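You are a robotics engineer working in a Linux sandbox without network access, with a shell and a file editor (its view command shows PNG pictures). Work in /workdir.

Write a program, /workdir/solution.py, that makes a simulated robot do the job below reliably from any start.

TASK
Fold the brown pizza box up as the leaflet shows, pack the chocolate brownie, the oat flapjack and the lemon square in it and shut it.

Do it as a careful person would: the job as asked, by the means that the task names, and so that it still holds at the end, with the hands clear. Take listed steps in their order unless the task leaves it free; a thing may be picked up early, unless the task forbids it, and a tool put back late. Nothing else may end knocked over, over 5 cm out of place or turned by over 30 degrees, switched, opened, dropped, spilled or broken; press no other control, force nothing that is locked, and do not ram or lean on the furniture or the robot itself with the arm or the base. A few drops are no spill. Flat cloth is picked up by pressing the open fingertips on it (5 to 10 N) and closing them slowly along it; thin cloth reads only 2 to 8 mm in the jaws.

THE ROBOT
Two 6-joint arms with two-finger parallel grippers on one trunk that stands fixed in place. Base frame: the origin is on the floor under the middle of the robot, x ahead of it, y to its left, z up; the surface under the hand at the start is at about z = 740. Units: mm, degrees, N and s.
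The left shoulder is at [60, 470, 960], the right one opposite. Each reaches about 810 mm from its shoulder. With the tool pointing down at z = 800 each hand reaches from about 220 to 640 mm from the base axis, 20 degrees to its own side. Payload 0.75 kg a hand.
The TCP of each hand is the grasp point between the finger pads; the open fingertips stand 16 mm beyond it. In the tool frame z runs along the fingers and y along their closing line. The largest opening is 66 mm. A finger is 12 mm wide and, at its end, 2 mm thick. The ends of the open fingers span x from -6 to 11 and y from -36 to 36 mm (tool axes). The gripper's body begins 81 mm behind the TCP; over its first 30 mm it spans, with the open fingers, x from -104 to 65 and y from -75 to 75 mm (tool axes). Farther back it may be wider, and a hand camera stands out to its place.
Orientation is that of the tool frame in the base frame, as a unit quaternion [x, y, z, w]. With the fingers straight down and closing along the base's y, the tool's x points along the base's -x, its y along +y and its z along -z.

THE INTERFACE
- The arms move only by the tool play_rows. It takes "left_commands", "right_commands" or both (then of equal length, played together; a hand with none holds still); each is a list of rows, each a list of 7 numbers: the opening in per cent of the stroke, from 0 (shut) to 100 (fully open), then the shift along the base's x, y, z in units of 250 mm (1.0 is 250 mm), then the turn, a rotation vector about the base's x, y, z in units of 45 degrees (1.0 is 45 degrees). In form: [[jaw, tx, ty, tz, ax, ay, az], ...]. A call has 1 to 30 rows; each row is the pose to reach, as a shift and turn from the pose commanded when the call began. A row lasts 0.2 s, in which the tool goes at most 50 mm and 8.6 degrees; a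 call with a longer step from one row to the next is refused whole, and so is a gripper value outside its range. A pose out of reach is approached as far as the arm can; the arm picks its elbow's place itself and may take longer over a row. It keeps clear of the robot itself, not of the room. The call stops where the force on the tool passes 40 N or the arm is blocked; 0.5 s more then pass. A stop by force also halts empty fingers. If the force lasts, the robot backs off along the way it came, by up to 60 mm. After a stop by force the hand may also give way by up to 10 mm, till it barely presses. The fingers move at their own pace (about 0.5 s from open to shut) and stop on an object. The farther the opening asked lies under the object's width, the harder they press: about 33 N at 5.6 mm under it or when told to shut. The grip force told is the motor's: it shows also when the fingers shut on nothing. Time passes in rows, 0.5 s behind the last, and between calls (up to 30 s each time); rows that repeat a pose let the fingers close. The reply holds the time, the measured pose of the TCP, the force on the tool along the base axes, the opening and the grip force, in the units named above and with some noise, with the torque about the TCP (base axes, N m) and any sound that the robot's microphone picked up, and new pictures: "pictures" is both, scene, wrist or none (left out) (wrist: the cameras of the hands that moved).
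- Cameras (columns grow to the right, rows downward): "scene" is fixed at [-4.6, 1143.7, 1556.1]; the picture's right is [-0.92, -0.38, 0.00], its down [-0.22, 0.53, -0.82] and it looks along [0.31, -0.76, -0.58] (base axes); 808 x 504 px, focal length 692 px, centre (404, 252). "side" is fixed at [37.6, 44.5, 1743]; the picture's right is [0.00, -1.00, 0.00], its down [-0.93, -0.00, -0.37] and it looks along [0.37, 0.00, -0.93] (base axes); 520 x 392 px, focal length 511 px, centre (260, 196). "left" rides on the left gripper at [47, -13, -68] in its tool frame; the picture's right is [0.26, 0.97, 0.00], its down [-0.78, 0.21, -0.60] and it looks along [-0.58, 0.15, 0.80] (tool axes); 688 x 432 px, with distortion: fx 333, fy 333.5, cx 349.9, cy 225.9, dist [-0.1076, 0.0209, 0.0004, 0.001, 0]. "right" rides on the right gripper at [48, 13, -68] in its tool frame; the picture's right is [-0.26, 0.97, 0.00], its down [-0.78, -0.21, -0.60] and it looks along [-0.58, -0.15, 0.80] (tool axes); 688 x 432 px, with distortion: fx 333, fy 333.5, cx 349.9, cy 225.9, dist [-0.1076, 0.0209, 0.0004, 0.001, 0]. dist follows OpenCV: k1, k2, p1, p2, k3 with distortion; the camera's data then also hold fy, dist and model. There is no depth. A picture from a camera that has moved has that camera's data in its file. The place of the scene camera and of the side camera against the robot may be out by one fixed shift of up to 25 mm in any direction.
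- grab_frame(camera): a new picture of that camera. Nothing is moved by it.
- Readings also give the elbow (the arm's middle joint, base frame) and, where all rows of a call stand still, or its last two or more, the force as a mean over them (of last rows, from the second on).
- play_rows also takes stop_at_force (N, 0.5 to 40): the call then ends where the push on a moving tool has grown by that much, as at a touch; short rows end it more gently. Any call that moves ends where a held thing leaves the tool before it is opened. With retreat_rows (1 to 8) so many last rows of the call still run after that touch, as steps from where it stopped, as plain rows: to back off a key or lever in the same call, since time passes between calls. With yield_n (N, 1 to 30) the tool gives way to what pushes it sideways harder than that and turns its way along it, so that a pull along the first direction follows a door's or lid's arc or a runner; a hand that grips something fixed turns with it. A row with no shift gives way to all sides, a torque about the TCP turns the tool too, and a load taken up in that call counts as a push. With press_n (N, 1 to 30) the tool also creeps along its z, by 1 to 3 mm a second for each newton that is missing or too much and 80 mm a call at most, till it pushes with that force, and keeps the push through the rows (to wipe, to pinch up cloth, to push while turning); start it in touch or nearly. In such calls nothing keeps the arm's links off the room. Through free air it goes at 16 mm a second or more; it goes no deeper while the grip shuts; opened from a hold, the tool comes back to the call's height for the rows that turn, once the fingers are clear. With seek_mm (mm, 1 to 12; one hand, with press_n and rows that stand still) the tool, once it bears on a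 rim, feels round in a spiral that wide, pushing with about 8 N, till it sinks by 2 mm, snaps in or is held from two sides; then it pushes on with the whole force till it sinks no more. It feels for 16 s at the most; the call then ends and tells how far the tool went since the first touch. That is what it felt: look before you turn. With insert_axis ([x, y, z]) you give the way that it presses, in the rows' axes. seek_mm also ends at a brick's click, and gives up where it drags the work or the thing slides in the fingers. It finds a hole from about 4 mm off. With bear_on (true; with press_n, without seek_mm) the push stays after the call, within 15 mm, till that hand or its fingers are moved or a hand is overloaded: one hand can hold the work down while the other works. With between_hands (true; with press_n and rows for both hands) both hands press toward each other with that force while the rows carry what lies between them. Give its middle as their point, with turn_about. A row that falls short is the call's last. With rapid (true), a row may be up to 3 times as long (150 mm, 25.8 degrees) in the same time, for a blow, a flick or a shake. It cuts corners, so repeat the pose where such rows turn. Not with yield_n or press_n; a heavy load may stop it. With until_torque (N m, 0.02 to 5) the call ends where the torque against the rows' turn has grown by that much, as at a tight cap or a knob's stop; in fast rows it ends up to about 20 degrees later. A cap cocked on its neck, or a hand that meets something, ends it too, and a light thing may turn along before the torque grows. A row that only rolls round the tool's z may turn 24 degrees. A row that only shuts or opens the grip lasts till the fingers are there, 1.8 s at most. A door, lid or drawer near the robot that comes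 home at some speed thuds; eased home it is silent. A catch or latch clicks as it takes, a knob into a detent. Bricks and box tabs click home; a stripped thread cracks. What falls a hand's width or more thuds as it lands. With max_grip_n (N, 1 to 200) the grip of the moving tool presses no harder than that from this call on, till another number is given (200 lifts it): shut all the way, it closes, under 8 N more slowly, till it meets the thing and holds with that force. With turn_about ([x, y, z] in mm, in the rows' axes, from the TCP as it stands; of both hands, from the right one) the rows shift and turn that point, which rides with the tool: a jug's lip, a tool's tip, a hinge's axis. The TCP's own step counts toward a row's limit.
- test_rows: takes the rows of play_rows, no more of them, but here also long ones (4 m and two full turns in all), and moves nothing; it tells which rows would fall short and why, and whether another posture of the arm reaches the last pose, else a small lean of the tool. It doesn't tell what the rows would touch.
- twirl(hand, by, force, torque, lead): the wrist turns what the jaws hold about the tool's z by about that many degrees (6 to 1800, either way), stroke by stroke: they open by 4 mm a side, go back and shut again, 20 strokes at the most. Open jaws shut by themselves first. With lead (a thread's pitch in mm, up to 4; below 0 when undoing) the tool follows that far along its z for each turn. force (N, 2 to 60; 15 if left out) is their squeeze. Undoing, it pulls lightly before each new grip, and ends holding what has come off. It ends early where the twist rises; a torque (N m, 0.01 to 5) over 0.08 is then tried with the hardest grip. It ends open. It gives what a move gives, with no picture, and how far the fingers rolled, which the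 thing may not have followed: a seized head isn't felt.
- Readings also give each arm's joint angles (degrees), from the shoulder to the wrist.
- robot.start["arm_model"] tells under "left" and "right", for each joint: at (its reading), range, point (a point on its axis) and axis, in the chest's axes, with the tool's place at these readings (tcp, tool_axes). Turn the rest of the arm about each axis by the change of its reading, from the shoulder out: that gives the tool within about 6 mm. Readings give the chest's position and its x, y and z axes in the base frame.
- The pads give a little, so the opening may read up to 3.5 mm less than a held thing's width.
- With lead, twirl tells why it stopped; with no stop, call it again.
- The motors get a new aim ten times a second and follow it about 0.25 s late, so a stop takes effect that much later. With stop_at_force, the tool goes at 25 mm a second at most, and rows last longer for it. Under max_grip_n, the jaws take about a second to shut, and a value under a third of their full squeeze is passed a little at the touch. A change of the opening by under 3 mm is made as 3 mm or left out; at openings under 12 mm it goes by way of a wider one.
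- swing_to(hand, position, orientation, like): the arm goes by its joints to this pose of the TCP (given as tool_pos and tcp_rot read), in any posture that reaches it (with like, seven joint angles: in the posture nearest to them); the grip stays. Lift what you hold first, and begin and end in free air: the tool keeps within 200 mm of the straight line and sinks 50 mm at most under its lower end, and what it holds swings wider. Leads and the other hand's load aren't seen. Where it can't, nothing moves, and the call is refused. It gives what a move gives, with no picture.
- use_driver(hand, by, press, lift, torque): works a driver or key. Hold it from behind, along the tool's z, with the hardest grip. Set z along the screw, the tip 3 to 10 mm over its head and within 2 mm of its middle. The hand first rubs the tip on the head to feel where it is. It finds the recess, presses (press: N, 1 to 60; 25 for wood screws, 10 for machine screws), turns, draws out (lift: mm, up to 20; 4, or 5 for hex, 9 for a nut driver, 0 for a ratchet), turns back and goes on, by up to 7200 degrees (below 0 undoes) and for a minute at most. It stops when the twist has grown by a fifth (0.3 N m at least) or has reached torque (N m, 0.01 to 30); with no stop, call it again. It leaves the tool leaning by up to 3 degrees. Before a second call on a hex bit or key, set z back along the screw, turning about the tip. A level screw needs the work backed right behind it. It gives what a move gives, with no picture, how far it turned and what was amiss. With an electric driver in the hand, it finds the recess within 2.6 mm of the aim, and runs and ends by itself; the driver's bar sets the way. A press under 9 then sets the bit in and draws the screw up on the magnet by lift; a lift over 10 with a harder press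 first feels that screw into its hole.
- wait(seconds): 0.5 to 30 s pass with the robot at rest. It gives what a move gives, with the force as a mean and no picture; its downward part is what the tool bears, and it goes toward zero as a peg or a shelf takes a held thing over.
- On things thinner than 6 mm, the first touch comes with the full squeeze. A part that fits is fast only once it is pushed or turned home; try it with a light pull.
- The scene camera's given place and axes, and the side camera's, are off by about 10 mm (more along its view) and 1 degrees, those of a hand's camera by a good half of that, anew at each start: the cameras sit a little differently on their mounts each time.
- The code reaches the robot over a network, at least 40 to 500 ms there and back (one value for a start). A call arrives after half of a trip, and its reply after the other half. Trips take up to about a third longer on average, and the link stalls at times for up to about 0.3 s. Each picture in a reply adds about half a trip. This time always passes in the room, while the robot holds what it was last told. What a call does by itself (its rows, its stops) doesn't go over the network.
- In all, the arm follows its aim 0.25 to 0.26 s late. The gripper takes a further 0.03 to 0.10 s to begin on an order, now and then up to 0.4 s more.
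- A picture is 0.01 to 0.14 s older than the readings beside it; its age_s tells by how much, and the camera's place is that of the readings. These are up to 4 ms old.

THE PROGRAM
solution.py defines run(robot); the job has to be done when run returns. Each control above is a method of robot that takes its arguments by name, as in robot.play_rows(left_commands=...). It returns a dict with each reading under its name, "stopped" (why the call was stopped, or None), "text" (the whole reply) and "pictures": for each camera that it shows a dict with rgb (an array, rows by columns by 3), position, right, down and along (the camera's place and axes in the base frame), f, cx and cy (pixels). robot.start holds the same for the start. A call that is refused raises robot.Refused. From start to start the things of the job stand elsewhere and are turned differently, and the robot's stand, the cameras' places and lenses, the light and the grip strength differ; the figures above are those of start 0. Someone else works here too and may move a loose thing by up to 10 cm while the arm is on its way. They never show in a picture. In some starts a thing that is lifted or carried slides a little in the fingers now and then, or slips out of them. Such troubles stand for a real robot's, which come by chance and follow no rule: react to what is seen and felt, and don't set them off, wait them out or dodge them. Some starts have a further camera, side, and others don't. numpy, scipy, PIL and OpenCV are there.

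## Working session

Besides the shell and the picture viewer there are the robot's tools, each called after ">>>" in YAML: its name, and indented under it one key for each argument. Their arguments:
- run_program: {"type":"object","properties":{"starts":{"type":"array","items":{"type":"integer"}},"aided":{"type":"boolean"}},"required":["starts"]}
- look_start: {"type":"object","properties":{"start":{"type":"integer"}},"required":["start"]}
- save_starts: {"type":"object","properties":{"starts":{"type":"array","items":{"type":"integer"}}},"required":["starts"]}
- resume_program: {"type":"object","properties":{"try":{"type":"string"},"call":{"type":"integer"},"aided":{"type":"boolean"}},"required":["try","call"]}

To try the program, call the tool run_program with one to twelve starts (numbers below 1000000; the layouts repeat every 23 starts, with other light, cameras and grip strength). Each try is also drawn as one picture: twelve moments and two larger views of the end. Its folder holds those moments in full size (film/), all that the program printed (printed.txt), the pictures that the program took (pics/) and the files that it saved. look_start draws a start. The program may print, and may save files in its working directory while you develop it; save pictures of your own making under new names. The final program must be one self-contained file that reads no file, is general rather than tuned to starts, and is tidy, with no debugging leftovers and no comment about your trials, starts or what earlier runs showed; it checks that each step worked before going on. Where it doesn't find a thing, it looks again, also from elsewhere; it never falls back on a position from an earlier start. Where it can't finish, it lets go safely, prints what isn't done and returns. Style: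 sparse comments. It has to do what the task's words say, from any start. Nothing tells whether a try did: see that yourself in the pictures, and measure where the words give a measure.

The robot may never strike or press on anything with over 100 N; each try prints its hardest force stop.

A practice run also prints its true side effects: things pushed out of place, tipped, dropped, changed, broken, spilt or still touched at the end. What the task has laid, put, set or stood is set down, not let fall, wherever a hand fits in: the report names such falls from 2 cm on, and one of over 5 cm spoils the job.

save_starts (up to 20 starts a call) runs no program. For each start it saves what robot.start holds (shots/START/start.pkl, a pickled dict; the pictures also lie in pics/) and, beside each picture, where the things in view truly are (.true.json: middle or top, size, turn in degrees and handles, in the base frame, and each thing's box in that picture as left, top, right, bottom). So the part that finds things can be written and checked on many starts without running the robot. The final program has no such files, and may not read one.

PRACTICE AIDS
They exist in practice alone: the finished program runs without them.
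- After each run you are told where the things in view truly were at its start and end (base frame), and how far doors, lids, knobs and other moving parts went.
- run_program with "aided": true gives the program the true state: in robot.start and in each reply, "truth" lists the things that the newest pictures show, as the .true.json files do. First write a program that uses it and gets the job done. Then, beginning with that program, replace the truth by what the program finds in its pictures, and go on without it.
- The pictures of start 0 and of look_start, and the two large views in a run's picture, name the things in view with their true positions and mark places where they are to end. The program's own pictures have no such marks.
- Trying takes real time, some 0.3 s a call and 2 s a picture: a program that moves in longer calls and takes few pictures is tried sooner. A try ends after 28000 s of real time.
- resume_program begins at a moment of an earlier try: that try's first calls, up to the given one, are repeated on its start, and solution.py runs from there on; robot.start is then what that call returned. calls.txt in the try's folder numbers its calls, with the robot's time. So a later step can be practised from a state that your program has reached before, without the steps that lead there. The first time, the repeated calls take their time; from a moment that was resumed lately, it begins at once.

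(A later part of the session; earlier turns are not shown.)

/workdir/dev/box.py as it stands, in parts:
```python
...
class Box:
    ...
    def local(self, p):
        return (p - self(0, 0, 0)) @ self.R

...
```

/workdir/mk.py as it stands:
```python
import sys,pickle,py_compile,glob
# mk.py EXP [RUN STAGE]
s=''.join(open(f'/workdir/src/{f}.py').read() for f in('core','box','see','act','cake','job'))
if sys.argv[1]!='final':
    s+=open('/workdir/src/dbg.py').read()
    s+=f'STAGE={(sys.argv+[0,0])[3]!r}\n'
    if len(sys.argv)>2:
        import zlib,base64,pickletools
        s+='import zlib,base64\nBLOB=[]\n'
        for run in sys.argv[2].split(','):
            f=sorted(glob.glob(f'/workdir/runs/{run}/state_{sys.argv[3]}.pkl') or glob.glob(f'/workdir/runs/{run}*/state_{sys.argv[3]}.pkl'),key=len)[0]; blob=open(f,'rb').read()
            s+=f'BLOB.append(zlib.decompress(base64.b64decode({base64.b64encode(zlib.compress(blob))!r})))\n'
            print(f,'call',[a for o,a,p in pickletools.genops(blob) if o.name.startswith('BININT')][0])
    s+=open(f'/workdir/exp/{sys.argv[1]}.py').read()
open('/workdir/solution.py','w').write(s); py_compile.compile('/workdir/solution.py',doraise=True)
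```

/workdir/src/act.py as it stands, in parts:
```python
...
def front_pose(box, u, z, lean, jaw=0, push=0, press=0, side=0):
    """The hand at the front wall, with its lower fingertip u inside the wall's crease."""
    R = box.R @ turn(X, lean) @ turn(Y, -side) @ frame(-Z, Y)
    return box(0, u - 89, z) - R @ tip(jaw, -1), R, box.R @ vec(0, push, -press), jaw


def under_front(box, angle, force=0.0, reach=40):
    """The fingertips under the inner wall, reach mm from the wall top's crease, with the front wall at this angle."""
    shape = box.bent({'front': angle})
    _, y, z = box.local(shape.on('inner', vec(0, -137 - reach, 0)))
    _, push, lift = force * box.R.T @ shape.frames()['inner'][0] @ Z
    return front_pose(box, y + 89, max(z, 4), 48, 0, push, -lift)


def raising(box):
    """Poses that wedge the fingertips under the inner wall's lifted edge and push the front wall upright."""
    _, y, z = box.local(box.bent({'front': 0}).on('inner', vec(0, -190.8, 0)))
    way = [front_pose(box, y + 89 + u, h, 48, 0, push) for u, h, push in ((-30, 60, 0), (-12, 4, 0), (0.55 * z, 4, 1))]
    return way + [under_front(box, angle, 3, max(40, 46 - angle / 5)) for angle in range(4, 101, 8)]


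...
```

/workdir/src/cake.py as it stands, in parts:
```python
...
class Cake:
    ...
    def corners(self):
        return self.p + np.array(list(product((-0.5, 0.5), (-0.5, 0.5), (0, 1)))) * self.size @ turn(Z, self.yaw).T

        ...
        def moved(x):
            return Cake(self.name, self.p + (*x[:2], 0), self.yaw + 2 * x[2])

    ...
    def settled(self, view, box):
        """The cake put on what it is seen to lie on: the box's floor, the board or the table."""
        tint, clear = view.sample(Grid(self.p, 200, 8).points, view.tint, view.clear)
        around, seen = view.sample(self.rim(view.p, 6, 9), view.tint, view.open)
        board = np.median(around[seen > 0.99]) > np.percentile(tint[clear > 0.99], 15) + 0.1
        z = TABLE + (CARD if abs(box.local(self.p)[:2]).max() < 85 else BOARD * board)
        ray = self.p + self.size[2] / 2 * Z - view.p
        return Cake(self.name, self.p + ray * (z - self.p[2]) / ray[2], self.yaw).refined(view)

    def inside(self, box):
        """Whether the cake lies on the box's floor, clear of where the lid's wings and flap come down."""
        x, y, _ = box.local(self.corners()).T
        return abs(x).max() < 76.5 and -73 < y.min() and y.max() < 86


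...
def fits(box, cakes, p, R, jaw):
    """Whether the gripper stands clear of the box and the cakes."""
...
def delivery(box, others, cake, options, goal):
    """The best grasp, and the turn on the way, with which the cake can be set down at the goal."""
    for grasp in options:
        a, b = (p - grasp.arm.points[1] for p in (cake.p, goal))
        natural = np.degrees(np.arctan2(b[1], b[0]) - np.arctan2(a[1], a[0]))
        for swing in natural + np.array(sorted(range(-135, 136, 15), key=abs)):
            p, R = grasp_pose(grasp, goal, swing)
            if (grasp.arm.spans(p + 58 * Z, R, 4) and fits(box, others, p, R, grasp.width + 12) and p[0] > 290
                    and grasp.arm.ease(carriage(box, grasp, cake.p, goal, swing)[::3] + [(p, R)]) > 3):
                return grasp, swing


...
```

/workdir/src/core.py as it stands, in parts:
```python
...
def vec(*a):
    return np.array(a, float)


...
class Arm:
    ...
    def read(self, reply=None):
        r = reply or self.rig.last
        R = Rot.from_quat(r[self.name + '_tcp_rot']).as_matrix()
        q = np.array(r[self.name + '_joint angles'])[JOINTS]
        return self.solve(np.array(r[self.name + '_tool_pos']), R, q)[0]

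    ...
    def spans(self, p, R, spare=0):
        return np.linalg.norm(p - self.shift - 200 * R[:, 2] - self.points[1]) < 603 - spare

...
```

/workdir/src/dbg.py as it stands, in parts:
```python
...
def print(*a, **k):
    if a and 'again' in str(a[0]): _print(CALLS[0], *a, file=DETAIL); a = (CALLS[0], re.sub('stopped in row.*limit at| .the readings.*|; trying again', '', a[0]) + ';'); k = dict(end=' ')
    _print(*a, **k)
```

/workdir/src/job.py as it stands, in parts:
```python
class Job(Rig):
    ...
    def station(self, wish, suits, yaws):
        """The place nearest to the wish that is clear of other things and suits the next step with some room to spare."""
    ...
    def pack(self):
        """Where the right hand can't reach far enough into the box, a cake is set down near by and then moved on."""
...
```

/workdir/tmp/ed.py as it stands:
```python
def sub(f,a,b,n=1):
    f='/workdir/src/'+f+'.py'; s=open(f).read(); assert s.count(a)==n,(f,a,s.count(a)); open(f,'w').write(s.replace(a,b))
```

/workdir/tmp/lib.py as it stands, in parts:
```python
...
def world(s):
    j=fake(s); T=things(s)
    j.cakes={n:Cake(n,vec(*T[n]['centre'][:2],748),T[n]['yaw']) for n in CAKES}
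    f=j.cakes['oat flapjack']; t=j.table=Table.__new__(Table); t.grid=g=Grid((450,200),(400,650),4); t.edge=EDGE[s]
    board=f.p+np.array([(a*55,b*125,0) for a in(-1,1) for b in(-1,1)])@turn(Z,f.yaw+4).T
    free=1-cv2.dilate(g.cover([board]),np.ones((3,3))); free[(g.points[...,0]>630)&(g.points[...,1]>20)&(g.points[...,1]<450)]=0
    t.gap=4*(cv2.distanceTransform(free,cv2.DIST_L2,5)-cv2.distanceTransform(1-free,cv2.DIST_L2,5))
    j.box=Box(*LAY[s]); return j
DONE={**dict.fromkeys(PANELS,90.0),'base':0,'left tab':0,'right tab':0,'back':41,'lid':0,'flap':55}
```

```bash
cd /workdir && grep -l packing tmp/*.py; ls -t tmp/*.py | head -20; cat $(grep -l packing tmp/*.py | xargs ls -t | head -1)
```

```text
tmp/t17.py
tmp/sv3.py
tmp/lib.py
tmp/ed.py
tmp/tint3.py
tmp/tint2.py
tmp/tint.py
tmp/sv2.py
tmp/sv.py
tmp/tb.py
tmp/r.py
tmp/est.py
tmp/st.py
tmp/q2.py
tmp/q.py
tmp/s10.py
tmp/sp2.py
tmp/sp.py
tmp/t18.py
tmp/t17.py
tmp/t16.py
from lib import *
for s in map(int,sys.argv[1:]):
    j=world(s); j.box=j.box.bent(DONE); t=time.time()
    opt={n:sorted([g for arm,pen in((j.right,0),(j.left,15)) for g in grasps(arm,c,pen)],key=lambda g:g.cost) for n,c in j.cakes.items()}
    t1=time.time()-t
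    b=j.station((350,0,0),lambda box,spare: box.x>max(j.table.edge+80,354)+spare,(0,-10,10,-20,20))
    cakes=list(j.cakes.values()); names=list(CAKES); o=''
    while names:
        r=packing(b,cakes,names,opt)
        if not r: o+=' NONE'; break
        p,g,sw=r; n=names.pop(0); i=list(CAKES).index(n); cakes[i]=Cake(n,p,cakes[i].yaw+sw)
        o+=f' | {g.arm.name[0]} w{g.width:.0f} l{g.lean} a{g.aside} {b.local(p)[:2].round()} y{(cakes[i].yaw-b.yaw)%180:.0f} {cakes[i].inside(b)}'
    print(s,b.x,b.y,b.yaw,'lid',j.at_lid(b,0),o,'%.0f %.0f'%(t1,time.time()-t),flush=True)
```

```bash
cd /workdir && python3 - <<'E'
exec(open('/workdir/tmp/ed.py').read())
sub('cake','''    def inside(self, box):''','''    def inside(self, box, spare=0):''')
sub('cake','''abs(x).max() < 76.5 and -73 < y.min() and y.max() < 86''','''abs(x).max() < 71 - spare and -73 + spare < y.min() and y.max() < 85 - spare''')
sub('cake','''            if (grasp.arm.spans(p + 58 * Z, R, 4) and fits(box, others, p, R, grasp.width + 12) and p[0] > 290
                    and''','''            if (p[0] > 290 and grasp.arm.spans(p + 58 * Z, R, 4) and Cake(cake.name, goal, cake.yaw + swing).inside(box, 4)
                    and fits(box, others, p, R, grasp.width + 12) and''')
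sub('cake','np.median(around[seen > 0.99]) >','np.percentile(around[seen > 0.99], 70) >')
sub('act','''    way = [front_pose(box, y + 89 + u, h, 48, 0, push) for''','''    way = [front_pose(box, y + 89 + u, h, wedge_lean(h), 0, push) for''')
sub('act','''max(z, 4), 48, 0, push, -lift)''','''max(z, 4), wedge_lean(z), 0, push, -lift)''')
sub('act','''def under_front(''','''def wedge_lean(z):
    """With the fingertips low, the hand stands steeper so that its body clears the cakes."""
    return np.interp(z, (4, 28), (39, 48))


def under_front(''')
E
cat > tmp/pk.py <<'E'
exec(open('/workdir/tmp/lib.py').read())
from multiprocessing import Pool
def one(a):
    s,seed=a; rng=np.random.default_rng(seed*100+s); j=world(s); j.box=Box(400,110,0,DONE); out=[]; t=time.time()
    j.find=lambda *n:None; j.look=lambda *a:None; j.right.park=lambda:None
    def place(wish,suits,near=30):
        g=j.station(wish,suits,(0,-10,10,-20,20)); j.box=g.moved(*(vec(g.x,g.y,g.yaw)+(seed>0)*rng.uniform(-1,1,3)*(6,10,3))); out.append(f'{j.box.x:.0f},{j.box.y:.0f},{j.box.yaw:.0f}')
    def carry(cake,goal,grasp,swing):
        c=j.cakes[cake.name]=Cake(cake.name,goal+(*rng.normal(0,1.5,2),0),cake.yaw+swing+rng.normal(0,2)); out.append(f'{grasp.arm.name[0]}{cake.name.split()[1][0]}{grasp.lean}/{grasp.aside}')
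    j.place=place; j.carry=carry
    try: j.pack()
    except Trouble as e: out.append('FAIL '+str(e))
    return s,*out,'x',[int(abs(j.box.local(c.corners())[:,0]).max()) for c in j.cakes.values()],f'{time.time()-t:.0f}s'
if __name__=='__main__':
    for l in Pool(2).imap(one,[(s,int(sys.argv[1])) for s in ([int(a) for a in sys.argv[2:]] or range(23))]): print(*l,flush=True)
E
time python3 tmp/pk.py 0
```

```text
0 370,60,0 rb0/0 rf-15/0 rs15/0 x [50, 55, 61] 13s
1 410,130,0 lb15/-10 rf-30/10 lf0/0 rs-25/0 x [61, 56, 43] 18s
2 370,80,10 rb-10/10 rf-25/0 rs0/0 x [59, 31, 58] 11s
3 370,60,0 rb0/0 rf5/0 rs20/0 x [63, 60, 38] 14s
4 410,20,0 rb25/0 rf5/0 rs15/0 x [63, 52, 28] 9s
5 400,60,0 rb-10/0 rf-15/0 rs-30/0 x [64, 64, 55] 9s
6 390,130,10 lb20/-10 rf-25/0 lf0/0 rs-25/0 x [64, 53, 61] 13s
7 370,140,10 lb-25/0 lf15/0 ls-15/0 x [50, 51, 60] 10s
8 370,100,0 lb-25/-10 rf-20/0 rs-20/0 x [64, 51, 63] 15s
9 370,80,0 rb5/-10 rf-25/0 rs0/0 x [65, 34, 67] 11s
10 370,20,0 rb0/0 rf0/0 rs-10/0 x [63, 65, 34] 10s
11 370,80,10 rb10/-10 rf-25/0 rs0/0 x [64, 33, 69] 11s
12 370,20,0 rb0/0 rf0/0 rs-10/0 x [61, 62, 31] 10s
13 400,0,0 rb0/0 rf0/0 rs-30/0 x [62, 65, 52] 7s
14 370,10,0 rb0/0 rf0/0 rs-10/0 x [62, 50, 35] 10s
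15 370,0,0 rb0/0 rf0/0 rs0/0 x [65, 54, 56] 9s
16 370,0,0 rb0/0 rf0/0 rs-15/0 x [49, 63, 64] 6s
17 370,0,0 rb0/0 rf0/0 rs0/0 x [53, 66, 58] 9s
18 410,0,0 rb0/0 rf0/0 rs0/-10 x [64, 63, 37] 8s
19 400,0,0 rb0/0 rf0/0 rs-10/0 x [66, 66, 33] 10s
20 370,0,0 rb0/0 rf0/0 rs5/0 x [65, 57, 27] 10s
21 370,90,10 rb10/0 rf-20/0 rs-30/0 x [61, 65, 31] 16s
22 370,120,0 rb-20/10 rf-15/0 ls15/0 x [65, 53, 52] 16s
real	2m9.953s
user	4m1.579s
sys	0m0.311s
```

```bash
cd /workdir && python3 tmp/pk.py 1 1 2 5 6 7 8 9 11 21 22 && python3 tmp/st.py 1 6 7 22 4 18 && python3 mk.py b
```

```text
1 415,127,2 lb15/-10 rf-30/10 lf0/0 rs-25/0 x [63, 55, 45] 13s
2 366,82,12 rb-25/0 rf0/0 rs-25/0 x [65, 63, 35] 9s
5 402,70,-2 rb-15/0 rf-15/0 rs-30/0 x [66, 63, 31] 8s
6 396,121,8 lb20/-10 rf-30/10 rs-25/0 x [68, 39, 61] 9s
7 372,140,10 lb-25/0 lf15/0 ls-15/0 x [54, 51, 59] 9s
8 374,103,-2 lb-25/-10 rf-20/0 rs-25/0 x [64, 53, 63] 15s
9 371,87,2 rb-15/0 rf-15/0 rs-30/0 x [64, 63, 29] 9s
11 366,73,10 rb-20/0 rf0/0 rs15/0 x [52, 60, 61] 9s
21 372,86,12 rb5/0 rf-30/0 rs-20/0 x [64, 53, 64] 11s
22 374,114,-1 rb-10/-10 rf-25/0 ls15/0 x [61, 57, 34] 12s
 1 RS 430,230,0 ears 400,230,0 IW 400,230,0 FW 400,220,0 top 400,200,0 roll 390,150,10 latch 400,150,0 LW 420,150,-10 RW 420,150,0 FL 400,150,0 lid 420,130,0
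 6 RS 430,240,0 ears 390,240,0 IW 400,240,0 FW 400,220,0 top 400,200,0 roll 390,150,10 latch 400,150,0 LW 400,150,-10 RW 410,150,0 FL 400,150,0 lid 400,140,0
 7 RS 410,260,0 ears 380,250,0 IW 390,250,0 FW 390,230,0 top 400,200,0 roll 380,150,20 latch 400,160,0 LW 400,160,0 RW 410,160,0 FL 400,160,0 lid 380,150,0
22 RS 430,230,0 ears 400,230,0 IW 400,230,0 FW 400,210,0 top 400,200,0 roll 380,150,10 latch 400,150,0 LW 400,150,0 RW 410,150,0 FL 400,150,0 lid 400,120,0
 4 RS 430,230,0 ears 400,220,0 IW 400,220,0 FW 400,200,0 top 400,200,0 roll 400,130,10 latch 400,150,0 LW 420,150,-10 RW 420,150,0 FL 400,150,0 lid 420,110,0
18 RS 430,230,0 ears 400,220,0 IW 400,220,0 FW 400,200,0 top 400,200,0 roll 400,130,10 latch 400,150,0 LW 420,150,-10 RW 430,150,0 FL 400,150,0 lid 420,110,0
```

>>> run_program:
  starts: [25,26,27,28,29,30,43,45]
  aided: true

```text
start 25: the program ran to its end; ended at 2358 s after 985 calls; force stops 1, the hardest at 40 N; side effects: none; picture: runs/101_start25/film.png
truly, at the start (base frame, mm): brown pizza box middle [450.0, 213.0, 741.0], turned -1.0 degrees; chocolate brownie middle [446.0, -92.0, 758.0], turned -124.0 degrees; brown pizza box inside top [450.0, 215.0, 743.0], turned -1.0 degrees; oat flapjack middle [507.0, -143.0, 757.0], turned -134.0 degrees; lemon square middle [569.0, -194.0, 757.0], turned -127.0 degrees; white serving board middle [507.0, -143.0, 744.0], turned -130.0 degrees; brown pizza box left side middle [342.0, 216.0, 741.0], turned to 0.0 degrees (shut 90.0, open 0.0); brown pizza box left front ear middle [339.0, 101.0, 741.0], turned to -0.0 degrees (shut 90.0, open 0.0); brown pizza box inner wall middle [446.0, 46.0, 741.0], turned to 0.0 degrees (shut 90.0, open 0.0); brown pizza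 box left back ear middle [345.0, 328.0, 741.0], turned to 0.0 degrees (shut 90.0, open 0.0); brown pizza box front wall middle [447.0, 100.0, 741.0], turned to -0.0 degrees (shut 90.0, open 0.0); brown pizza box wall top middle [447.0, 73.0, 741.0], turned to -0.0 degrees (shut 90.0, open 0.0); brown pizza box back wall middle [452.0, 326.0, 741.0], turned to -0.0 degrees (shut 90.0, open 0.0); brown pizza box right side middle [558.0, 211.0, 741.0], turned to 0.0 degrees (shut 90.0, open 0.0); brown pizza box right front ear middle [555.0, 96.0, 741.0], turned to -0.0 degrees (shut 90.0, open 0.0); brown pizza box right back ear middle [560.0, 323.0, 741.0], turned to 0.0 degrees (shut 90.0, open 0.0)
truly, at the end (base frame, mm): brown pizza box middle [372.0, 70.0, 741.0], turned 2.0 degrees; chocolate brownie middle [329.0, 49.0, 753.0], turned -90.0 degrees; brown pizza box inside top [372.0, 72.0, 743.0], turned 2.0 degrees; oat flapjack middle [405.0, 41.0, 752.0], turned -113.0 degrees; lemon square middle [369.0, 115.0, 752.0], turned -107.0 degrees; brown pizza box lid flap middle [362.0, 326.0, 898.0], turned to 50.8 degrees (shut 90.0, open 0.0); brown pizza box left lid wing middle [287.0, 249.0, 842.0], turned to 95.4 degrees (shut 90.0, open 0.0); brown pizza box lid middle [364.0, 261.0, 825.0], turned to -0.7 degrees (shut 90.0, open 0.0); brown pizza box right lid wing middle [442.0, 255.0, 842.0], turned to 97.2 degrees (shut 90.0, open 0.0); brown pizza box back wall middle [368.0, 178.0, 757.0], turned to 39.8 degrees (shut 90.0, open 0.0); brown pizza box left back ear middle [311.0, 153.0, 766.0], turned to 90.2 degrees (shut 90.0, open 0.0); brown pizza box right back ear middle [426.0, 159.0, 766.0], turned to 89.0 degrees (shut 90.0, open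 0.0); white serving board middle [507.0, -143.0, 744.0], turned -130.0 degrees; brown pizza box left side middle [288.0, 67.0, 766.0], turned to 89.3 degrees (shut 90.0, open 0.0); brown pizza box right side middle [456.0, 74.0, 766.0], turned to 89.3 degrees (shut 90.0, open 0.0); brown pizza box wall top middle [376.0, -16.0, 790.0], turned to 90.3 degrees (shut 90.0, open 0.0)
truly, parts that move: brown pizza box left side turns from 90 (shut) to 0 (open) degrees: 0 at the start, 0 to 141.6 on the way, 89.3 at the end; brown pizza box left front ear turns from 90 (shut) to 0 (open) degrees: -0 at the start, -12.1 to 155.6 on the way, 89.6 at the end; brown pizza box inner wall turns from 90 (shut) to 0 (open) degrees: 0 at the start, 0 to 109.9 on the way, 88.9 at the end; brown pizza box left back ear turns from 90 (shut) to 0 (open) degrees: 0 at the start, -12.4 to 156 on the way, 90.2 at the end; brown pizza box front wall turns from 90 (shut) to 0 (open) degrees: -0 at the start, -2.8 to 90.5 on the way, 89.4 at the end; brown pizza box wall top turns from 90 (shut) to 0 (open) degrees: -0 at the start, -0.5 to 97.1 on the way, 90.3 at the end; brown pizza box back wall turns from 90 (shut) to 0 (open) degrees: -0 at the start, -0.7 to 90.5 on the way, 39.8 at the end; brown pizza box right side turns from 90 (shut) to 0 (open) degrees: 0 at the start, 0 to 139.9 on the way, 89.3 at the end
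60 survey; 157 sides; 199 ears; 256 front_wall; 268 wall_top; 317 the left hand was stopped:  40 N; 346 double_wall; 579 lid_edges; 624 back_wall; 795 the lemon square is not found; 889 the lemon square is not found; 983 TROUBLE the lemon square is not found ['persist', 'pack', 'find']

start 26: the program ran to its end; ended at 2041 s after 828 calls; force stops 0; side effects: none; picture: runs/101_start26/film.png
truly, at the start (base frame, mm): brown pizza box middle [434.0, 145.0, 741.0], turned 12.0 degrees; chocolate brownie middle [422.0, -262.0, 758.0], turned -18.0 degrees; brown pizza box inside top [433.0, 146.0, 743.0], turned 12.0 degrees; oat flapjack middle [454.0, -188.0, 757.0], turned -28.0 degrees; lemon square middle [486.0, -115.0, 757.0], turned -21.0 degrees; brown pizza box left side middle [328.0, 123.0, 741.0], turned to 0.0 degrees (shut 90.0, open 0.0); brown pizza box left front ear middle [351.0, 10.0, 741.0], turned to -0.0 degrees (shut 90.0, open 0.0); brown pizza box left back ear middle [305.0, 233.0, 741.0], turned to 0.0 degrees (shut 90.0, open 0.0); brown pizza box front wall middle [456.0, 34.0, 741.0], turned to -0.0 degrees (shut 90.0, open 0.0); brown pizza box back wall middle [411.0, 256.0, 741.0], turned to -0.0 degrees (shut 90.0, open 0.0); brown pizza box wall top middle [462.0, 7.0, 741.0], turned to -0.0 degrees (shut 90.0, open 0.0); brown pizza box inner wall middle [467.0, -20.0, 741.0], turned to 0.0 degrees (shut 90.0, open 0.0); brown pizza box right side middle [540.0, 166.0, 741.0], turned to 0.0 degrees (shut 90.0, open 0.0); brown pizza box left lid wing middle [293.0, 345.0, 741.0], turned to 0.0 degrees (shut 90.0, open 0.0); brown pizza box right front ear middle [563.0, 54.0, 741.0], turned to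 -0.0 degrees (shut 90.0, open 0.0); brown pizza box right back ear middle [517.0, 277.0, 741.0], turned to 0.0 degrees (shut 90.0, open 0.0)
truly, at the end (base frame, mm): brown pizza box middle [397.0, 102.0, 741.0], turned -1.0 degrees; chocolate brownie middle [359.0, 85.0, 753.0], turned 0.0 degrees; brown pizza box inside top [397.0, 104.0, 743.0], turned -1.0 degrees; oat flapjack middle [427.0, 70.0, 752.0], turned -81.0 degrees; lemon square middle [395.0, 140.0, 752.0], turned -116.0 degrees; brown pizza box left back ear middle [341.0, 189.0, 766.0], turned to 89.5 degrees (shut 90.0, open 0.0); brown pizza box back wall middle [399.0, 192.0, 766.0], turned to 87.4 degrees (shut 90.0, open 0.0); brown pizza box right back ear middle [456.0, 187.0, 766.0], turned to 89.8 degrees (shut 90.0, open 0.0); brown pizza box lid middle [398.0, 109.0, 789.0], turned to 93.0 degrees (shut 90.0, open 0.0); brown pizza box left lid wing middle [320.0, 107.0, 770.0], turned to 97.2 degrees (shut 90.0, open 0.0); brown pizza box left side middle [313.0, 103.0, 766.0], turned to 89.8 degrees (shut 90.0, open 0.0); brown pizza box right lid wing middle [476.0, 105.0, 770.0], turned to 93.1 degrees (shut 90.0, open 0.0); brown pizza box right side middle [482.0, 101.0, 766.0], turned to 89.3 degrees (shut 90.0, open 0.0); brown pizza box wall top middle [396.0, 16.0, 790.0], turned to 90.4 degrees (shut 90.0, open 0.0); brown pizza box lid flap middle [396.0, 24.0, 769.0], turned to 86.6 degrees (shut 90.0, open 0.0); white serving board middle [454.0, -188.0, 744.0], turned -24.0 degrees
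truly, parts that move: brown pizza box left side turns from 90 (shut) to 0 (open) degrees: 0 at the start, 0 to 146.1 on the way, 89.8 at the end; brown pizza box left front ear turns from 90 (shut) to 0 (open) degrees: -0 at the start, -23.3 to 156 on the way, 89.6 at the end; brown pizza box left back ear turns from 90 (shut) to 0 (open) degrees: 0 at the start, -23.7 to 155.9 on the way, 89.5 at the end; brown pizza box front wall turns from 90 (shut) to 0 (open) degrees: -0 at the start, -1.7 to 90.5 on the way, 89.4 at the end; brown pizza box back wall turns from 90 (shut) to 0 (open) degrees: -0 at the start, -0.6 to 90.5 on the way, 87.4 at the end; brown pizza box wall top turns from 90 (shut) to 0 (open) degrees: -0 at the start, -0.3 to 97.3 on the way, 90.4 at the end; brown pizza box inner wall turns from 90 (shut) to 0 (open) degrees: 0 at the start, -0.5 to 108.4 on the way, 88.8 at the end; brown pizza box right side turns from 90 (shut) to 0 (open) degrees: 0 at the start, 0 to 143.9 on the way, 89.3 at the end
60 survey; 177 sides; 220 ears; 327 front_wall; 339 wall_top; 430 double_wall; 620 lid_edges; 665 back_wall; 772 pack; 828 shut;

start 27: the program ran to its end; ended at 1965 s after 897 calls; force stops 0; side effects: bake box on the floor; picture: runs/101_start27/film.png
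truly, at the start (base frame, mm): brown pizza box middle [476.0, 266.0, 741.0], turned 30.0 degrees; chocolate brownie middle [655.0, -205.0, 758.0], turned 79.0 degrees; brown pizza box inside top [475.0, 267.0, 743.0], turned 30.0 degrees; oat flapjack middle [578.0, -182.0, 757.0], turned 69.0 degrees; lemon square middle [502.0, -159.0, 757.0], turned 76.0 degrees; brown pizza box left side middle [381.0, 212.0, 741.0], turned to 0.0 degrees (shut 90.0, open 0.0); brown pizza box left front ear middle [438.0, 112.0, 741.0], turned to -0.0 degrees (shut 90.0, open 0.0); brown pizza box left back ear middle [326.0, 310.0, 741.0], turned to 0.0 degrees (shut 90.0, open 0.0); brown pizza box front wall middle [531.0, 167.0, 741.0], turned to -0.0 degrees (shut 90.0, open 0.0); brown pizza box wall top middle [545.0, 143.0, 741.0], turned to -0.0 degrees (shut 90.0, open 0.0); brown pizza box back wall middle [420.0, 364.0, 741.0], turned to -0.0 degrees (shut 90.0, open 0.0); brown pizza box inner wall middle [558.0, 120.0, 741.0], turned to 0.0 degrees (shut 90.0, open 0.0); brown pizza box right side middle [570.0, 319.0, 741.0], turned to -0.0 degrees (shut 90.0, open 0.0); brown pizza box left lid wing middle [279.0, 412.0, 741.0], turned to 0.0 degrees (shut 90.0, open 0.0); brown pizza box right front ear middle [626.0, 219.0, 741.0], turned to -0.0 degrees (shut 90.0, open 0.0); white serving board middle [578.0, -182.0, 744.0], turned 73.0 degrees
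truly, at the end (base frame, mm): chocolate brownie middle [655.0, -205.0, 758.0], turned 79.0 degrees; oat flapjack middle [578.0, -182.0, 757.0], turned 69.0 degrees; lemon square middle [502.0, -159.0, 757.0], turned 76.0 degrees; white serving board middle [578.0, -182.0, 744.0], turned 73.0 degrees
truly, parts that move: brown pizza box left side turns from 90 (shut) to 0 (open) degrees: 0 at the start, 0 to 142.1 on the way, 89.6 at the end; brown pizza box left front ear turns from 90 (shut) to 0 (open) degrees: -0 at the start, -12.7 to 155.2 on the way, 89.6 at the end; brown pizza box left back ear turns from 90 (shut) to 0 (open) degrees: 0 at the start, -13 to 156.4 on the way, 91.2 at the end; brown pizza box front wall turns from 90 (shut) to 0 (open) degrees: -0 at the start, -1.7 to 90.5 on the way, 89.4 at the end; brown pizza box wall top turns from 90 (shut) to 0 (open) degrees: -0 at the start, -0.3 to 96.8 on the way, 90.2 at the end; brown pizza box back wall turns from 90 (shut) to 0 (open) degrees: -0 at the start, -0.4 to 0.4 on the way, -0 at the end; brown pizza box inner wall turns from 90 (shut) to 0 (open) degrees: 0 at the start, 0 to 109 on the way, 89 at the end; brown pizza box right side turns from 90 (shut) to 0 (open) degrees: -0 at the start, -0 to 143.1 on the way, 89.2 at the end
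60 survey; 183 sides; 226 ears; 265 front_wall; 277 wall_top; 331 double_wall; 550 the left wing does not come up; 699 the left hand was stopped: row 7 (row 7: the arm would meet the robot's body; short by 4.0 mm and 0.0 degrees); 895 TROUBLE the box is not found ['persist', 'lid_edges', 'fold', 'peek', 'look']

start 28: the program ran to its end; ended at 2215 s after 862 calls; force stops 0; side effects: bake box on the floor; picture: runs/101_start28/film.png
truly, at the start (base frame, mm): brown pizza box middle [446.0, 151.0, 741.0], turned -17.0 degrees; chocolate brownie middle [581.0, -244.0, 758.0], turned 31.0 degrees; brown pizza box inside top [446.0, 153.0, 743.0], turned -17.0 degrees; oat flapjack middle [547.0, -172.0, 757.0], turned 21.0 degrees; lemon square middle [513.0, -99.0, 757.0], turned 28.0 degrees; brown pizza box left side middle [343.0, 184.0, 741.0], turned to 0.0 degrees (shut 90.0, open 0.0); brown pizza box front wall middle [412.0, 43.0, 741.0], turned to -0.0 degrees (shut 90.0, open 0.0); brown pizza box left front ear middle [308.0, 74.0, 741.0], turned to -0.0 degrees (shut 90.0, open 0.0); brown pizza box wall top middle [404.0, 17.0, 741.0], turned to -0.0 degrees (shut 90.0, open 0.0); brown pizza box left back ear middle [376.0, 291.0, 741.0], turned to 0.0 degrees (shut 90.0, open 0.0); brown pizza box back wall middle [480.0, 259.0, 741.0], turned to -0.0 degrees (shut 90.0, open 0.0); brown pizza box inner wall middle [396.0, -9.0, 741.0], turned to 0.0 degrees (shut 90.0, open 0.0); brown pizza box right side middle [549.0, 119.0, 741.0], turned to 0.0 degrees (shut 90.0, open 0.0); brown pizza box right front ear middle [514.0, 9.0, 741.0], turned to -0.0 degrees (shut 90.0, open 0.0); brown pizza box right back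 ear middle [582.0, 226.0, 741.0], turned to 0.0 degrees (shut 90.0, open 0.0); brown pizza box lid middle [512.0, 362.0, 741.0], turned to 0.0 degrees (shut 90.0, open 0.0)
truly, at the end (base frame, mm): brown pizza box middle [291.0, 241.0, 10.0], turned 151.0 degrees; chocolate brownie middle [353.0, 230.0, 15.0], turned 151.0 degrees; brown pizza box inside top [290.0, 240.0, 11.0], turned 151.0 degrees; oat flapjack middle [365.0, 126.0, 749.0], turned 82.0 degrees; lemon square middle [501.0, -82.0, 757.0], turned 33.0 degrees; white serving board middle [547.0, -172.0, 744.0], turned 25.0 degrees
truly, parts that move: brown pizza box left side turns from 90 (shut) to 0 (open) degrees: 0 at the start, 0 to 147.9 on the way, 89.6 at the end; brown pizza box front wall turns from 90 (shut) to 0 (open) degrees: -0 at the start, -4.4 to 90.6 on the way, 89.4 at the end; brown pizza box left front ear turns from 90 (shut) to 0 (open) degrees: -0 at the start, -27.8 to 155 on the way, 89.6 at the end; brown pizza box wall top turns from 90 (shut) to 0 (open) degrees: -0 at the start, -0.2 to 103.6 on the way, 91.4 at the end; brown pizza box left back ear turns from 90 (shut) to 0 (open) degrees: 0 at the start, -27.8 to 155.9 on the way, 89.7 at the end; brown pizza box back wall turns from 90 (shut) to 0 (open) degrees: -0 at the start, -0.7 to 90.1 on the way, 38.6 at the end; brown pizza box inner wall turns from 90 (shut) to 0 (open) degrees: 0 at the start, 0 to 109.8 on the way, 87.7 at the end; brown pizza box right side turns from 90 (shut) to 0 (open) degrees: 0 at the start, 0 to 139.8 on the way, 89.4 at the end
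60 survey; 181 sides; 223 ears; 331 front_wall; 343 wall_top; 397 double_wall; 671 lid_edges; 706 back_wall; 828 the box is not found; 860 TROUBLE the box is not found ['persist', 'look']

start 29: the program ran to its end; ended at 2168 s after 793 calls; force stops 0; side effects: none; picture: runs/101_start29/film.png
truly, at the start (base frame, mm): brown pizza box middle [495.0, 247.0, 741.0], turned 20.0 degrees; chocolate brownie middle [468.0, -50.0, 758.0], turned -115.0 degrees; brown pizza box inside top [495.0, 249.0, 743.0], turned 20.0 degrees; oat flapjack middle [537.0, -91.0, 757.0], turned -125.0 degrees; lemon square middle [605.0, -132.0, 757.0], turned -118.0 degrees; brown pizza box left side middle [394.0, 210.0, 741.0], turned to 0.0 degrees (shut 90.0, open 0.0); brown pizza box left front ear middle [433.0, 102.0, 741.0], turned to -0.0 degrees (shut 90.0, open 0.0); brown pizza box left back ear middle [355.0, 316.0, 741.0], turned to 0.0 degrees (shut 90.0, open 0.0); brown pizza box front wall middle [534.0, 141.0, 741.0], turned to -0.0 degrees (shut 90.0, open 0.0); brown pizza box back wall middle [457.0, 354.0, 741.0], turned to -0.0 degrees (shut 90.0, open 0.0); brown pizza box wall top middle [543.0, 115.0, 741.0], turned to -0.0 degrees (shut 90.0, open 0.0); white serving board middle [537.0, -91.0, 744.0], turned -121.0 degrees; brown pizza box inner wall middle [553.0, 90.0, 741.0], turned to 0.0 degrees (shut 90.0, open 0.0); brown pizza box left lid wing middle [326.0, 425.0, 741.0], turned to 0.0 degrees (shut 90.0, open 0.0); brown pizza box right side middle [597.0, 284.0, 741.0], turned to 0.0 degrees (shut 90.0, open 0.0); brown pizza box lid middle [420.0, 455.0, 741.0], turned to 0.0 degrees (shut 90.0, open 0.0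)
truly, at the end (base frame, mm): brown pizza box middle [417.0, 118.0, 741.0], turned 1.0 degrees; chocolate brownie middle [455.0, 164.0, 753.0], turned -7.0 degrees; brown pizza box inside top [417.0, 119.0, 743.0], turned 1.0 degrees; oat flapjack middle [434.0, 92.0, 752.0], turned -87.0 degrees; lemon square middle [378.0, 103.0, 752.0], turned -97.0 degrees; brown pizza box left back ear middle [358.0, 202.0, 766.0], turned to 90.0 degrees (shut 90.0, open 0.0); brown pizza box back wall middle [415.0, 207.0, 766.0], turned to 89.2 degrees (shut 90.0, open 0.0); brown pizza box right back ear middle [473.0, 205.0, 766.0], turned to 89.5 degrees (shut 90.0, open 0.0); brown pizza box lid middle [417.0, 123.0, 788.0], turned to 92.0 degrees (shut 90.0, open 0.0); brown pizza box left lid wing middle [340.0, 119.0, 769.0], turned to 97.0 degrees (shut 90.0, open 0.0); brown pizza box left side middle [333.0, 116.0, 766.0], turned to 89.4 degrees (shut 90.0, open 0.0); brown pizza box right lid wing middle [494.0, 122.0, 769.0], turned to 98.4 degrees (shut 90.0, open 0.0); brown pizza box right side middle [501.0, 119.0, 766.0], turned to 89.3 degrees (shut 90.0, open 0.0); brown pizza box wall top middle [419.0, 32.0, 790.0], turned to 90.5 degrees (shut 90.0, open 0.0); brown pizza box lid flap middle [419.0, 39.0, 766.0], turned to 88.1 degrees (shut 90.0, open 0.0); brown pizza box inner wall middle [419.0, 35.0, 766.0], turned to 88.7 degrees (shut 90.0, open 0.0)
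truly, parts that move: brown pizza box left side turns from 90 (shut) to 0 (open) degrees: 0 at the start, 0 to 147.1 on the way, 89.4 at the end; brown pizza box left front ear turns from 90 (shut) to 0 (open) degrees: -0 at the start, -26.2 to 154.8 on the way, 89.6 at the end; brown pizza box left back ear turns from 90 (shut) to 0 (open) degrees: 0 at the start, -26.7 to 156.1 on the way, 90 at the end; brown pizza box front wall turns from 90 (shut) to 0 (open) degrees: -0 at the start, -2.9 to 90.4 on the way, 89.4 at the end; brown pizza box back wall turns from 90 (shut) to 0 (open) degrees: -0 at the start, -0.7 to 90.5 on the way, 89.2 at the end; brown pizza box wall top turns from 90 (shut) to 0 (open) degrees: -0 at the start, -0.3 to 97.6 on the way, 90.5 at the end; brown pizza box inner wall turns from 90 (shut) to 0 (open) degrees: 0 at the start, -0.3 to 105.6 on the way, 88.7 at the end; brown pizza box left lid wing turns from 90 (shut) to 0 (open) degrees: 0 at the start, 0 to 164.4 on the way, 97 at the end
60 survey; 165 sides; 208 ears; 321 front_wall; 333 wall_top; 387 double_wall; 577 lid_edges; 622 back_wall; 737 pack; 793 shut;

start 30: the program ran to its end; ended at 2344 s after 916 calls; force stops 1, the hardest at 40 N; side effects: none; picture: runs/101_start30/film.png
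truly, at the start (base frame, mm): brown pizza box middle [518.0, 336.0, 741.0], turned -17.0 degrees; chocolate brownie middle [519.0, -2.0, 758.0], turned 121.0 degrees; brown pizza box inside top [518.0, 337.0, 743.0], turned -17.0 degrees; oat flapjack middle [446.0, -35.0, 757.0], turned 111.0 degrees; lemon square middle [373.0, -69.0, 757.0], turned 118.0 degrees; white serving board middle [446.0, -35.0, 744.0], turned 115.0 degrees; brown pizza box left front ear middle [381.0, 257.0, 741.0], turned to -0.0 degrees (shut 90.0, open 0.0); brown pizza box wall top middle [476.0, 201.0, 741.0], turned to -0.0 degrees (shut 90.0, open 0.0); brown pizza box front wall middle [484.0, 227.0, 741.0], turned to -0.0 degrees (shut 90.0, open 0.0); brown pizza box inner wall middle [468.0, 175.0, 741.0], turned to 0.0 degrees (shut 90.0, open 0.0); brown pizza box left side middle [414.0, 367.0, 741.0], turned to 0.0 degrees (shut 90.0, open 0.0); brown pizza box right front ear middle [587.0, 194.0, 741.0], turned to -0.0 degrees (shut 90.0, open 0.0); brown pizza box right side middle [621.0, 304.0, 741.0], turned to 0.0 degrees (shut 90.0, open 0.0); brown pizza box left back ear middle [448.0, 475.0, 741.0], turned to 0.0 degrees (shut 90.0, open 0.0); brown pizza box back wall middle [551.0, 444.0, 741.0], turned to -0.0 degrees (shut 90.0, open 0.0); leaflet middle [763.0, 210.0, 873.0], turned -94.0 degrees
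truly, at the end (base frame, mm): brown pizza box middle [402.0, 142.0, 741.0], turned -3.0 degrees; chocolate brownie middle [363.0, 126.0, 753.0], turned 87.0 degrees; brown pizza box inside top [402.0, 143.0, 743.0], turned -3.0 degrees; oat flapjack middle [435.0, 114.0, 752.0], turned 94.0 degrees; lemon square middle [405.0, 183.0, 752.0], turned -133.0 degrees; brown pizza box lid flap middle [409.0, 267.0, 954.0], turned to 44.6 degrees (shut 90.0, open 0.0); brown pizza box left lid wing middle [330.0, 261.0, 859.0], turned to 92.0 degrees (shut 90.0, open 0.0); brown pizza box lid middle [409.0, 274.0, 855.0], turned to 48.0 degrees (shut 90.0, open 0.0); brown pizza box right lid wing middle [486.0, 251.0, 859.0], turned to 94.2 degrees (shut 90.0, open 0.0); brown pizza box left back ear middle [349.0, 231.0, 766.0], turned to 89.5 degrees (shut 90.0, open 0.0); brown pizza box back wall middle [408.0, 250.0, 756.0], turned to 38.0 degrees (shut 90.0, open 0.0); brown pizza box right back ear middle [464.0, 225.0, 766.0], turned to 88.4 degrees (shut 90.0, open 0.0); brown pizza box left side middle [317.0, 147.0, 766.0], turned to 89.4 degrees (shut 90.0, open 0.0); brown pizza box right side middle [486.0, 137.0, 766.0], turned to 89.4 degrees (shut 90.0, open 0.0); brown pizza box wall top middle [396.0, 56.0, 789.0], turned to 91.4 degrees (shut 90.0, open 0.0); brown pizza box inner wall middle [397.0, 60.0, 766.0], turned to 87.7 degrees (shut 90.0, open 0.0)
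truly, parts that move: brown pizza box left front ear turns from 90 (shut) to 0 (open) degrees: -0 at the start, -19.9 to 155.8 on the way, 89.6 at the end; brown pizza box wall top turns from 90 (shut) to 0 (open) degrees: -0 at the start, -0.3 to 97.4 on the way, 91.4 at the end; brown pizza box front wall turns from 90 (shut) to 0 (open) degrees: -0 at the start, -2.3 to 90.7 on the way, 89.4 at the end; brown pizza box inner wall turns from 90 (shut) to 0 (open) degrees: 0 at the start, -0.2 to 103.5 on the way, 87.7 at the end; brown pizza box left side turns from 90 (shut) to 0 (open) degrees: 0 at the start, 0 to 144.8 on the way, 89.4 at the end; brown pizza box right front ear turns from 90 (shut) to 0 (open) degrees: -0 at the start, -8.9 to 153.6 on the way, 89.6 at the end; brown pizza box right side turns from 90 (shut) to 0 (open) degrees: 0 at the start, 0 to 140.4 on the way, 89.4 at the end; brown pizza box left back ear turns from 90 (shut) to 0 (open) degrees: 0 at the start, -20.3 to 156.4 on the way, 89.5 at the end
60 survey; 97 the left hand was stopped:  40 N; 211 sides; 265 ears; 349 front_wall; 361 wall_top; 420 double_wall; 644 lid_edges; 679 back_wall; 809 pack; 888 the box is not found; 914 TROUBLE the box is not found ['persist', 'look']

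start 43: the program ran to its end; ended at 2190 s after 852 calls; force stops 0; side effects: none; picture: runs/101_start43/film.png
truly, at the start (base frame, mm): brown pizza box middle [355.0, 76.0, 741.0], turned -19.0 degrees; chocolate brownie middle [536.0, -206.0, 758.0], turned 89.0 degrees; brown pizza box inside top [356.0, 77.0, 743.0], turned -19.0 degrees; oat flapjack middle [456.0, -197.0, 757.0], turned 79.0 degrees; lemon square middle [377.0, -187.0, 757.0], turned 86.0 degrees; white serving board middle [456.0, -197.0, 744.0], turned 83.0 degrees; brown pizza box front wall middle [318.0, -31.0, 741.0], turned to -0.0 degrees (shut 90.0, open 0.0); brown pizza box left front ear middle [215.0, 3.0, 741.0], turned to -0.0 degrees (shut 90.0, open 0.0); brown pizza box wall top middle [309.0, -57.0, 741.0], turned to -0.0 degrees (shut 90.0, open 0.0); brown pizza box left side middle [253.0, 112.0, 741.0], turned to 0.0 degrees (shut 90.0, open 0.0); brown pizza box inner wall middle [300.0, -82.0, 741.0], turned to 0.0 degrees (shut 90.0, open 0.0); brown pizza box right front ear middle [419.0, -69.0, 741.0], turned to -0.0 degrees (shut 90.0, open 0.0); brown pizza box right side middle [457.0, 40.0, 741.0], turned to 0.0 degrees (shut 90.0, open 0.0); brown pizza box back wall middle [393.0, 183.0, 741.0], turned to -0.0 degrees (shut 90.0, open 0.0); brown pizza box left back ear middle [291.0, 218.0, 741.0], turned to 0.0 degrees (shut 90.0, open 0.0); brown pizza box right back ear middle [495.0, 146.0, 741.0], turned to 0.0 degrees (shut 90.0, open 0.0)
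truly, at the end (base frame, mm): brown pizza box middle [396.0, 104.0, 741.0], turned 0.0 degrees; chocolate brownie middle [436.0, 87.0, 753.0], turned 97.0 degrees; brown pizza box inside top [396.0, 105.0, 743.0], turned 0.0 degrees; oat flapjack middle [362.0, 77.0, 752.0], turned 102.0 degrees; lemon square middle [395.0, 146.0, 752.0], turned 103.0 degrees; brown pizza box left back ear middle [340.0, 190.0, 766.0], turned to 89.4 degrees (shut 90.0, open 0.0); brown pizza box left lid wing middle [318.0, 109.0, 768.0], turned to 94.6 degrees (shut 90.0, open 0.0); brown pizza box lid middle [396.0, 111.0, 787.0], turned to 94.4 degrees (shut 90.0, open 0.0); brown pizza box left side middle [312.0, 104.0, 766.0], turned to 89.5 degrees (shut 90.0, open 0.0); brown pizza box back wall middle [397.0, 194.0, 766.0], turned to 87.5 degrees (shut 90.0, open 0.0); brown pizza box right back ear middle [454.0, 189.0, 766.0], turned to 89.5 degrees (shut 90.0, open 0.0); brown pizza box wall top middle [396.0, 18.0, 790.0], turned to 90.5 degrees (shut 90.0, open 0.0); brown pizza box left front ear middle [341.0, 18.0, 766.0], turned to 89.6 degrees (shut 90.0, open 0.0); brown pizza box lid flap middle [396.0, 26.0, 764.0], turned to 85.3 degrees (shut 90.0, open 0.0); brown pizza box right lid wing middle [474.0, 108.0, 768.0], turned to 95.0 degrees (shut 90.0, open 0.0); brown pizza box inner wall middle [396.0, 22.0, 766.0], turned to 88.6 degrees (shut 90.0, open 0.0)
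truly, parts that move: brown pizza box front wall turns from 90 (shut) to 0 (open) degrees: -0 at the start, -2 to 90.6 on the way, 89.4 at the end; brown pizza box left front ear turns from 90 (shut) to 0 (open) degrees: -0 at the start, -24.7 to 155.9 on the way, 89.6 at the end; brown pizza box wall top turns from 90 (shut) to 0 (open) degrees: -0 at the start, -0.3 to 97.6 on the way, 90.5 at the end; brown pizza box left side turns from 90 (shut) to 0 (open) degrees: 0 at the start, 0 to 146.6 on the way, 89.5 at the end; brown pizza box inner wall turns from 90 (shut) to 0 (open) degrees: 0 at the start, -0.2 to 108.1 on the way, 88.6 at the end; brown pizza box right front ear turns from 90 (shut) to 0 (open) degrees: -0 at the start, -8.7 to 152.5 on the way, 89.6 at the end; brown pizza box right side turns from 90 (shut) to 0 (open) degrees: 0 at the start, 0 to 140.3 on the way, 89.5 at the end; brown pizza box back wall turns from 90 (shut) to 0 (open) degrees: -0 at the start, -0.8 to 90.5 on the way, 87.5 at the end
58 survey; 190 sides; 233 ears; 331 front_wall; 343 wall_top; 424 double_wall; 650 lid_edges; 685 back_wall; 794 pack; 852 shut;

start 45: the program ran to its end; ended at 2031 s after 844 calls; force stops 1, the hardest at 40 N; side effects: none; picture: runs/101_start45/film.png
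truly, at the start (base frame, mm): brown pizza box middle [308.0, 284.0, 741.0], turned 18.0 degrees; chocolate brownie middle [436.0, -184.0, 758.0], turned 46.0 degrees; brown pizza box inside top [307.0, 286.0, 743.0], turned 18.0 degrees; oat flapjack middle [385.0, -123.0, 757.0], turned 36.0 degrees; lemon square middle [333.0, -62.0, 757.0], turned 43.0 degrees; leaflet middle [671.0, 322.0, 873.0], turned -76.0 degrees; brown pizza box right side middle [411.0, 317.0, 741.0], turned to 0.0 degrees (shut 90.0, open 0.0); brown pizza box right front ear middle [446.0, 208.0, 741.0], turned to -0.0 degrees (shut 90.0, open 0.0); brown pizza box right back ear middle [376.0, 425.0, 741.0], turned to 0.0 degrees (shut 90.0, open 0.0); brown pizza box front wall middle [343.0, 176.0, 741.0], turned to -0.0 degrees (shut 90.0, open 0.0); brown pizza box back wall middle [273.0, 392.0, 741.0], turned to -0.0 degrees (shut 90.0, open 0.0); brown pizza box wall top middle [351.0, 150.0, 741.0], turned to -0.0 degrees (shut 90.0, open 0.0); brown pizza box inner wall middle [360.0, 125.0, 741.0], turned to 0.0 degrees (shut 90.0, open 0.0); brown pizza box right lid wing middle [332.0, 528.0, 741.0], turned to 0.0 degrees (shut 90.0, open 0.0); white serving board middle [385.0, -123.0, 744.0], turned 40.0 degrees; brown pizza box left front ear middle [241.0, 141.0, 741.0], turned to -0.0 degrees (shut 90.0, open 0.0)
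truly, at the end (base frame, mm): brown pizza box middle [386.0, 91.0, 741.0], turned -6.0 degrees; chocolate brownie middle [421.0, 51.0, 753.0], turned -11.0 degrees; brown pizza box inside top [387.0, 92.0, 743.0], turned -6.0 degrees; oat flapjack middle [350.0, 64.0, 752.0], turned 67.0 degrees; lemon square middle [391.0, 135.0, 752.0], turned -45.0 degrees; brown pizza box left back ear middle [338.0, 181.0, 766.0], turned to 90.0 degrees (shut 90.0, open 0.0); brown pizza box left lid wing middle [308.0, 102.0, 770.0], turned to 90.0 degrees (shut 90.0, open 0.0); brown pizza box lid middle [387.0, 98.0, 789.0], turned to 93.1 degrees (shut 90.0, open 0.0); brown pizza box left side middle [303.0, 99.0, 766.0], turned to 89.3 degrees (shut 90.0, open 0.0); brown pizza box back wall middle [395.0, 180.0, 766.0], turned to 87.5 degrees (shut 90.0, open 0.0); brown pizza box right back ear middle [452.0, 170.0, 766.0], turned to 90.0 degrees (shut 90.0, open 0.0); brown pizza box wall top middle [378.0, 5.0, 789.0], turned to 90.7 degrees (shut 90.0, open 0.0); brown pizza box left front ear middle [323.0, 10.0, 766.0], turned to 89.6 degrees (shut 90.0, open 0.0); brown pizza box lid flap middle [379.0, 13.0, 768.0], turned to 86.5 degrees (shut 90.0, open 0.0); brown pizza box right lid wing middle [463.0, 87.0, 770.0], turned to 97.5 degrees (shut 90.0, open 0.0); brown pizza box inner wall middle [378.0, 9.0, 766.0], turned to 88.4 degrees (shut 90.0, open 0.0)
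truly, parts that move: brown pizza box right side turns from 90 (shut) to 0 (open) degrees: 0 at the start, 0 to 141 on the way, 89.3 at the end; brown pizza box right front ear turns from 90 (shut) to 0 (open) degrees: -0 at the start, -10.1 to 153.3 on the way, 89.6 at the end; brown pizza box right back ear turns from 90 (shut) to 0 (open) degrees: 0 at the start, -10.4 to 154.4 on the way, 90 at the end; brown pizza box front wall turns from 90 (shut) to 0 (open) degrees: -0 at the start, -2 to 90.5 on the way, 89.4 at the end; brown pizza box back wall turns from 90 (shut) to 0 (open) degrees: -0 at the start, -0.9 to 90.5 on the way, 87.5 at the end; brown pizza box wall top turns from 90 (shut) to 0 (open) degrees: -0 at the start, -0.3 to 97.1 on the way, 90.7 at the end; brown pizza box inner wall turns from 90 (shut) to 0 (open) degrees: 0 at the start, 0 to 107.9 on the way, 88.4 at the end; brown pizza box right lid wing turns from 90 (shut) to 0 (open) degrees: 0 at the start, 0 to 162.9 on the way, 97.5 at the end
58 survey; 192 sides; 246 ears; 355 front_wall; 367 wall_top; 421 double_wall; 458 the left hand was stopped:  40 N; 656 lid_edges; 691 back_wall; 790 pack; 844 shut;
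```

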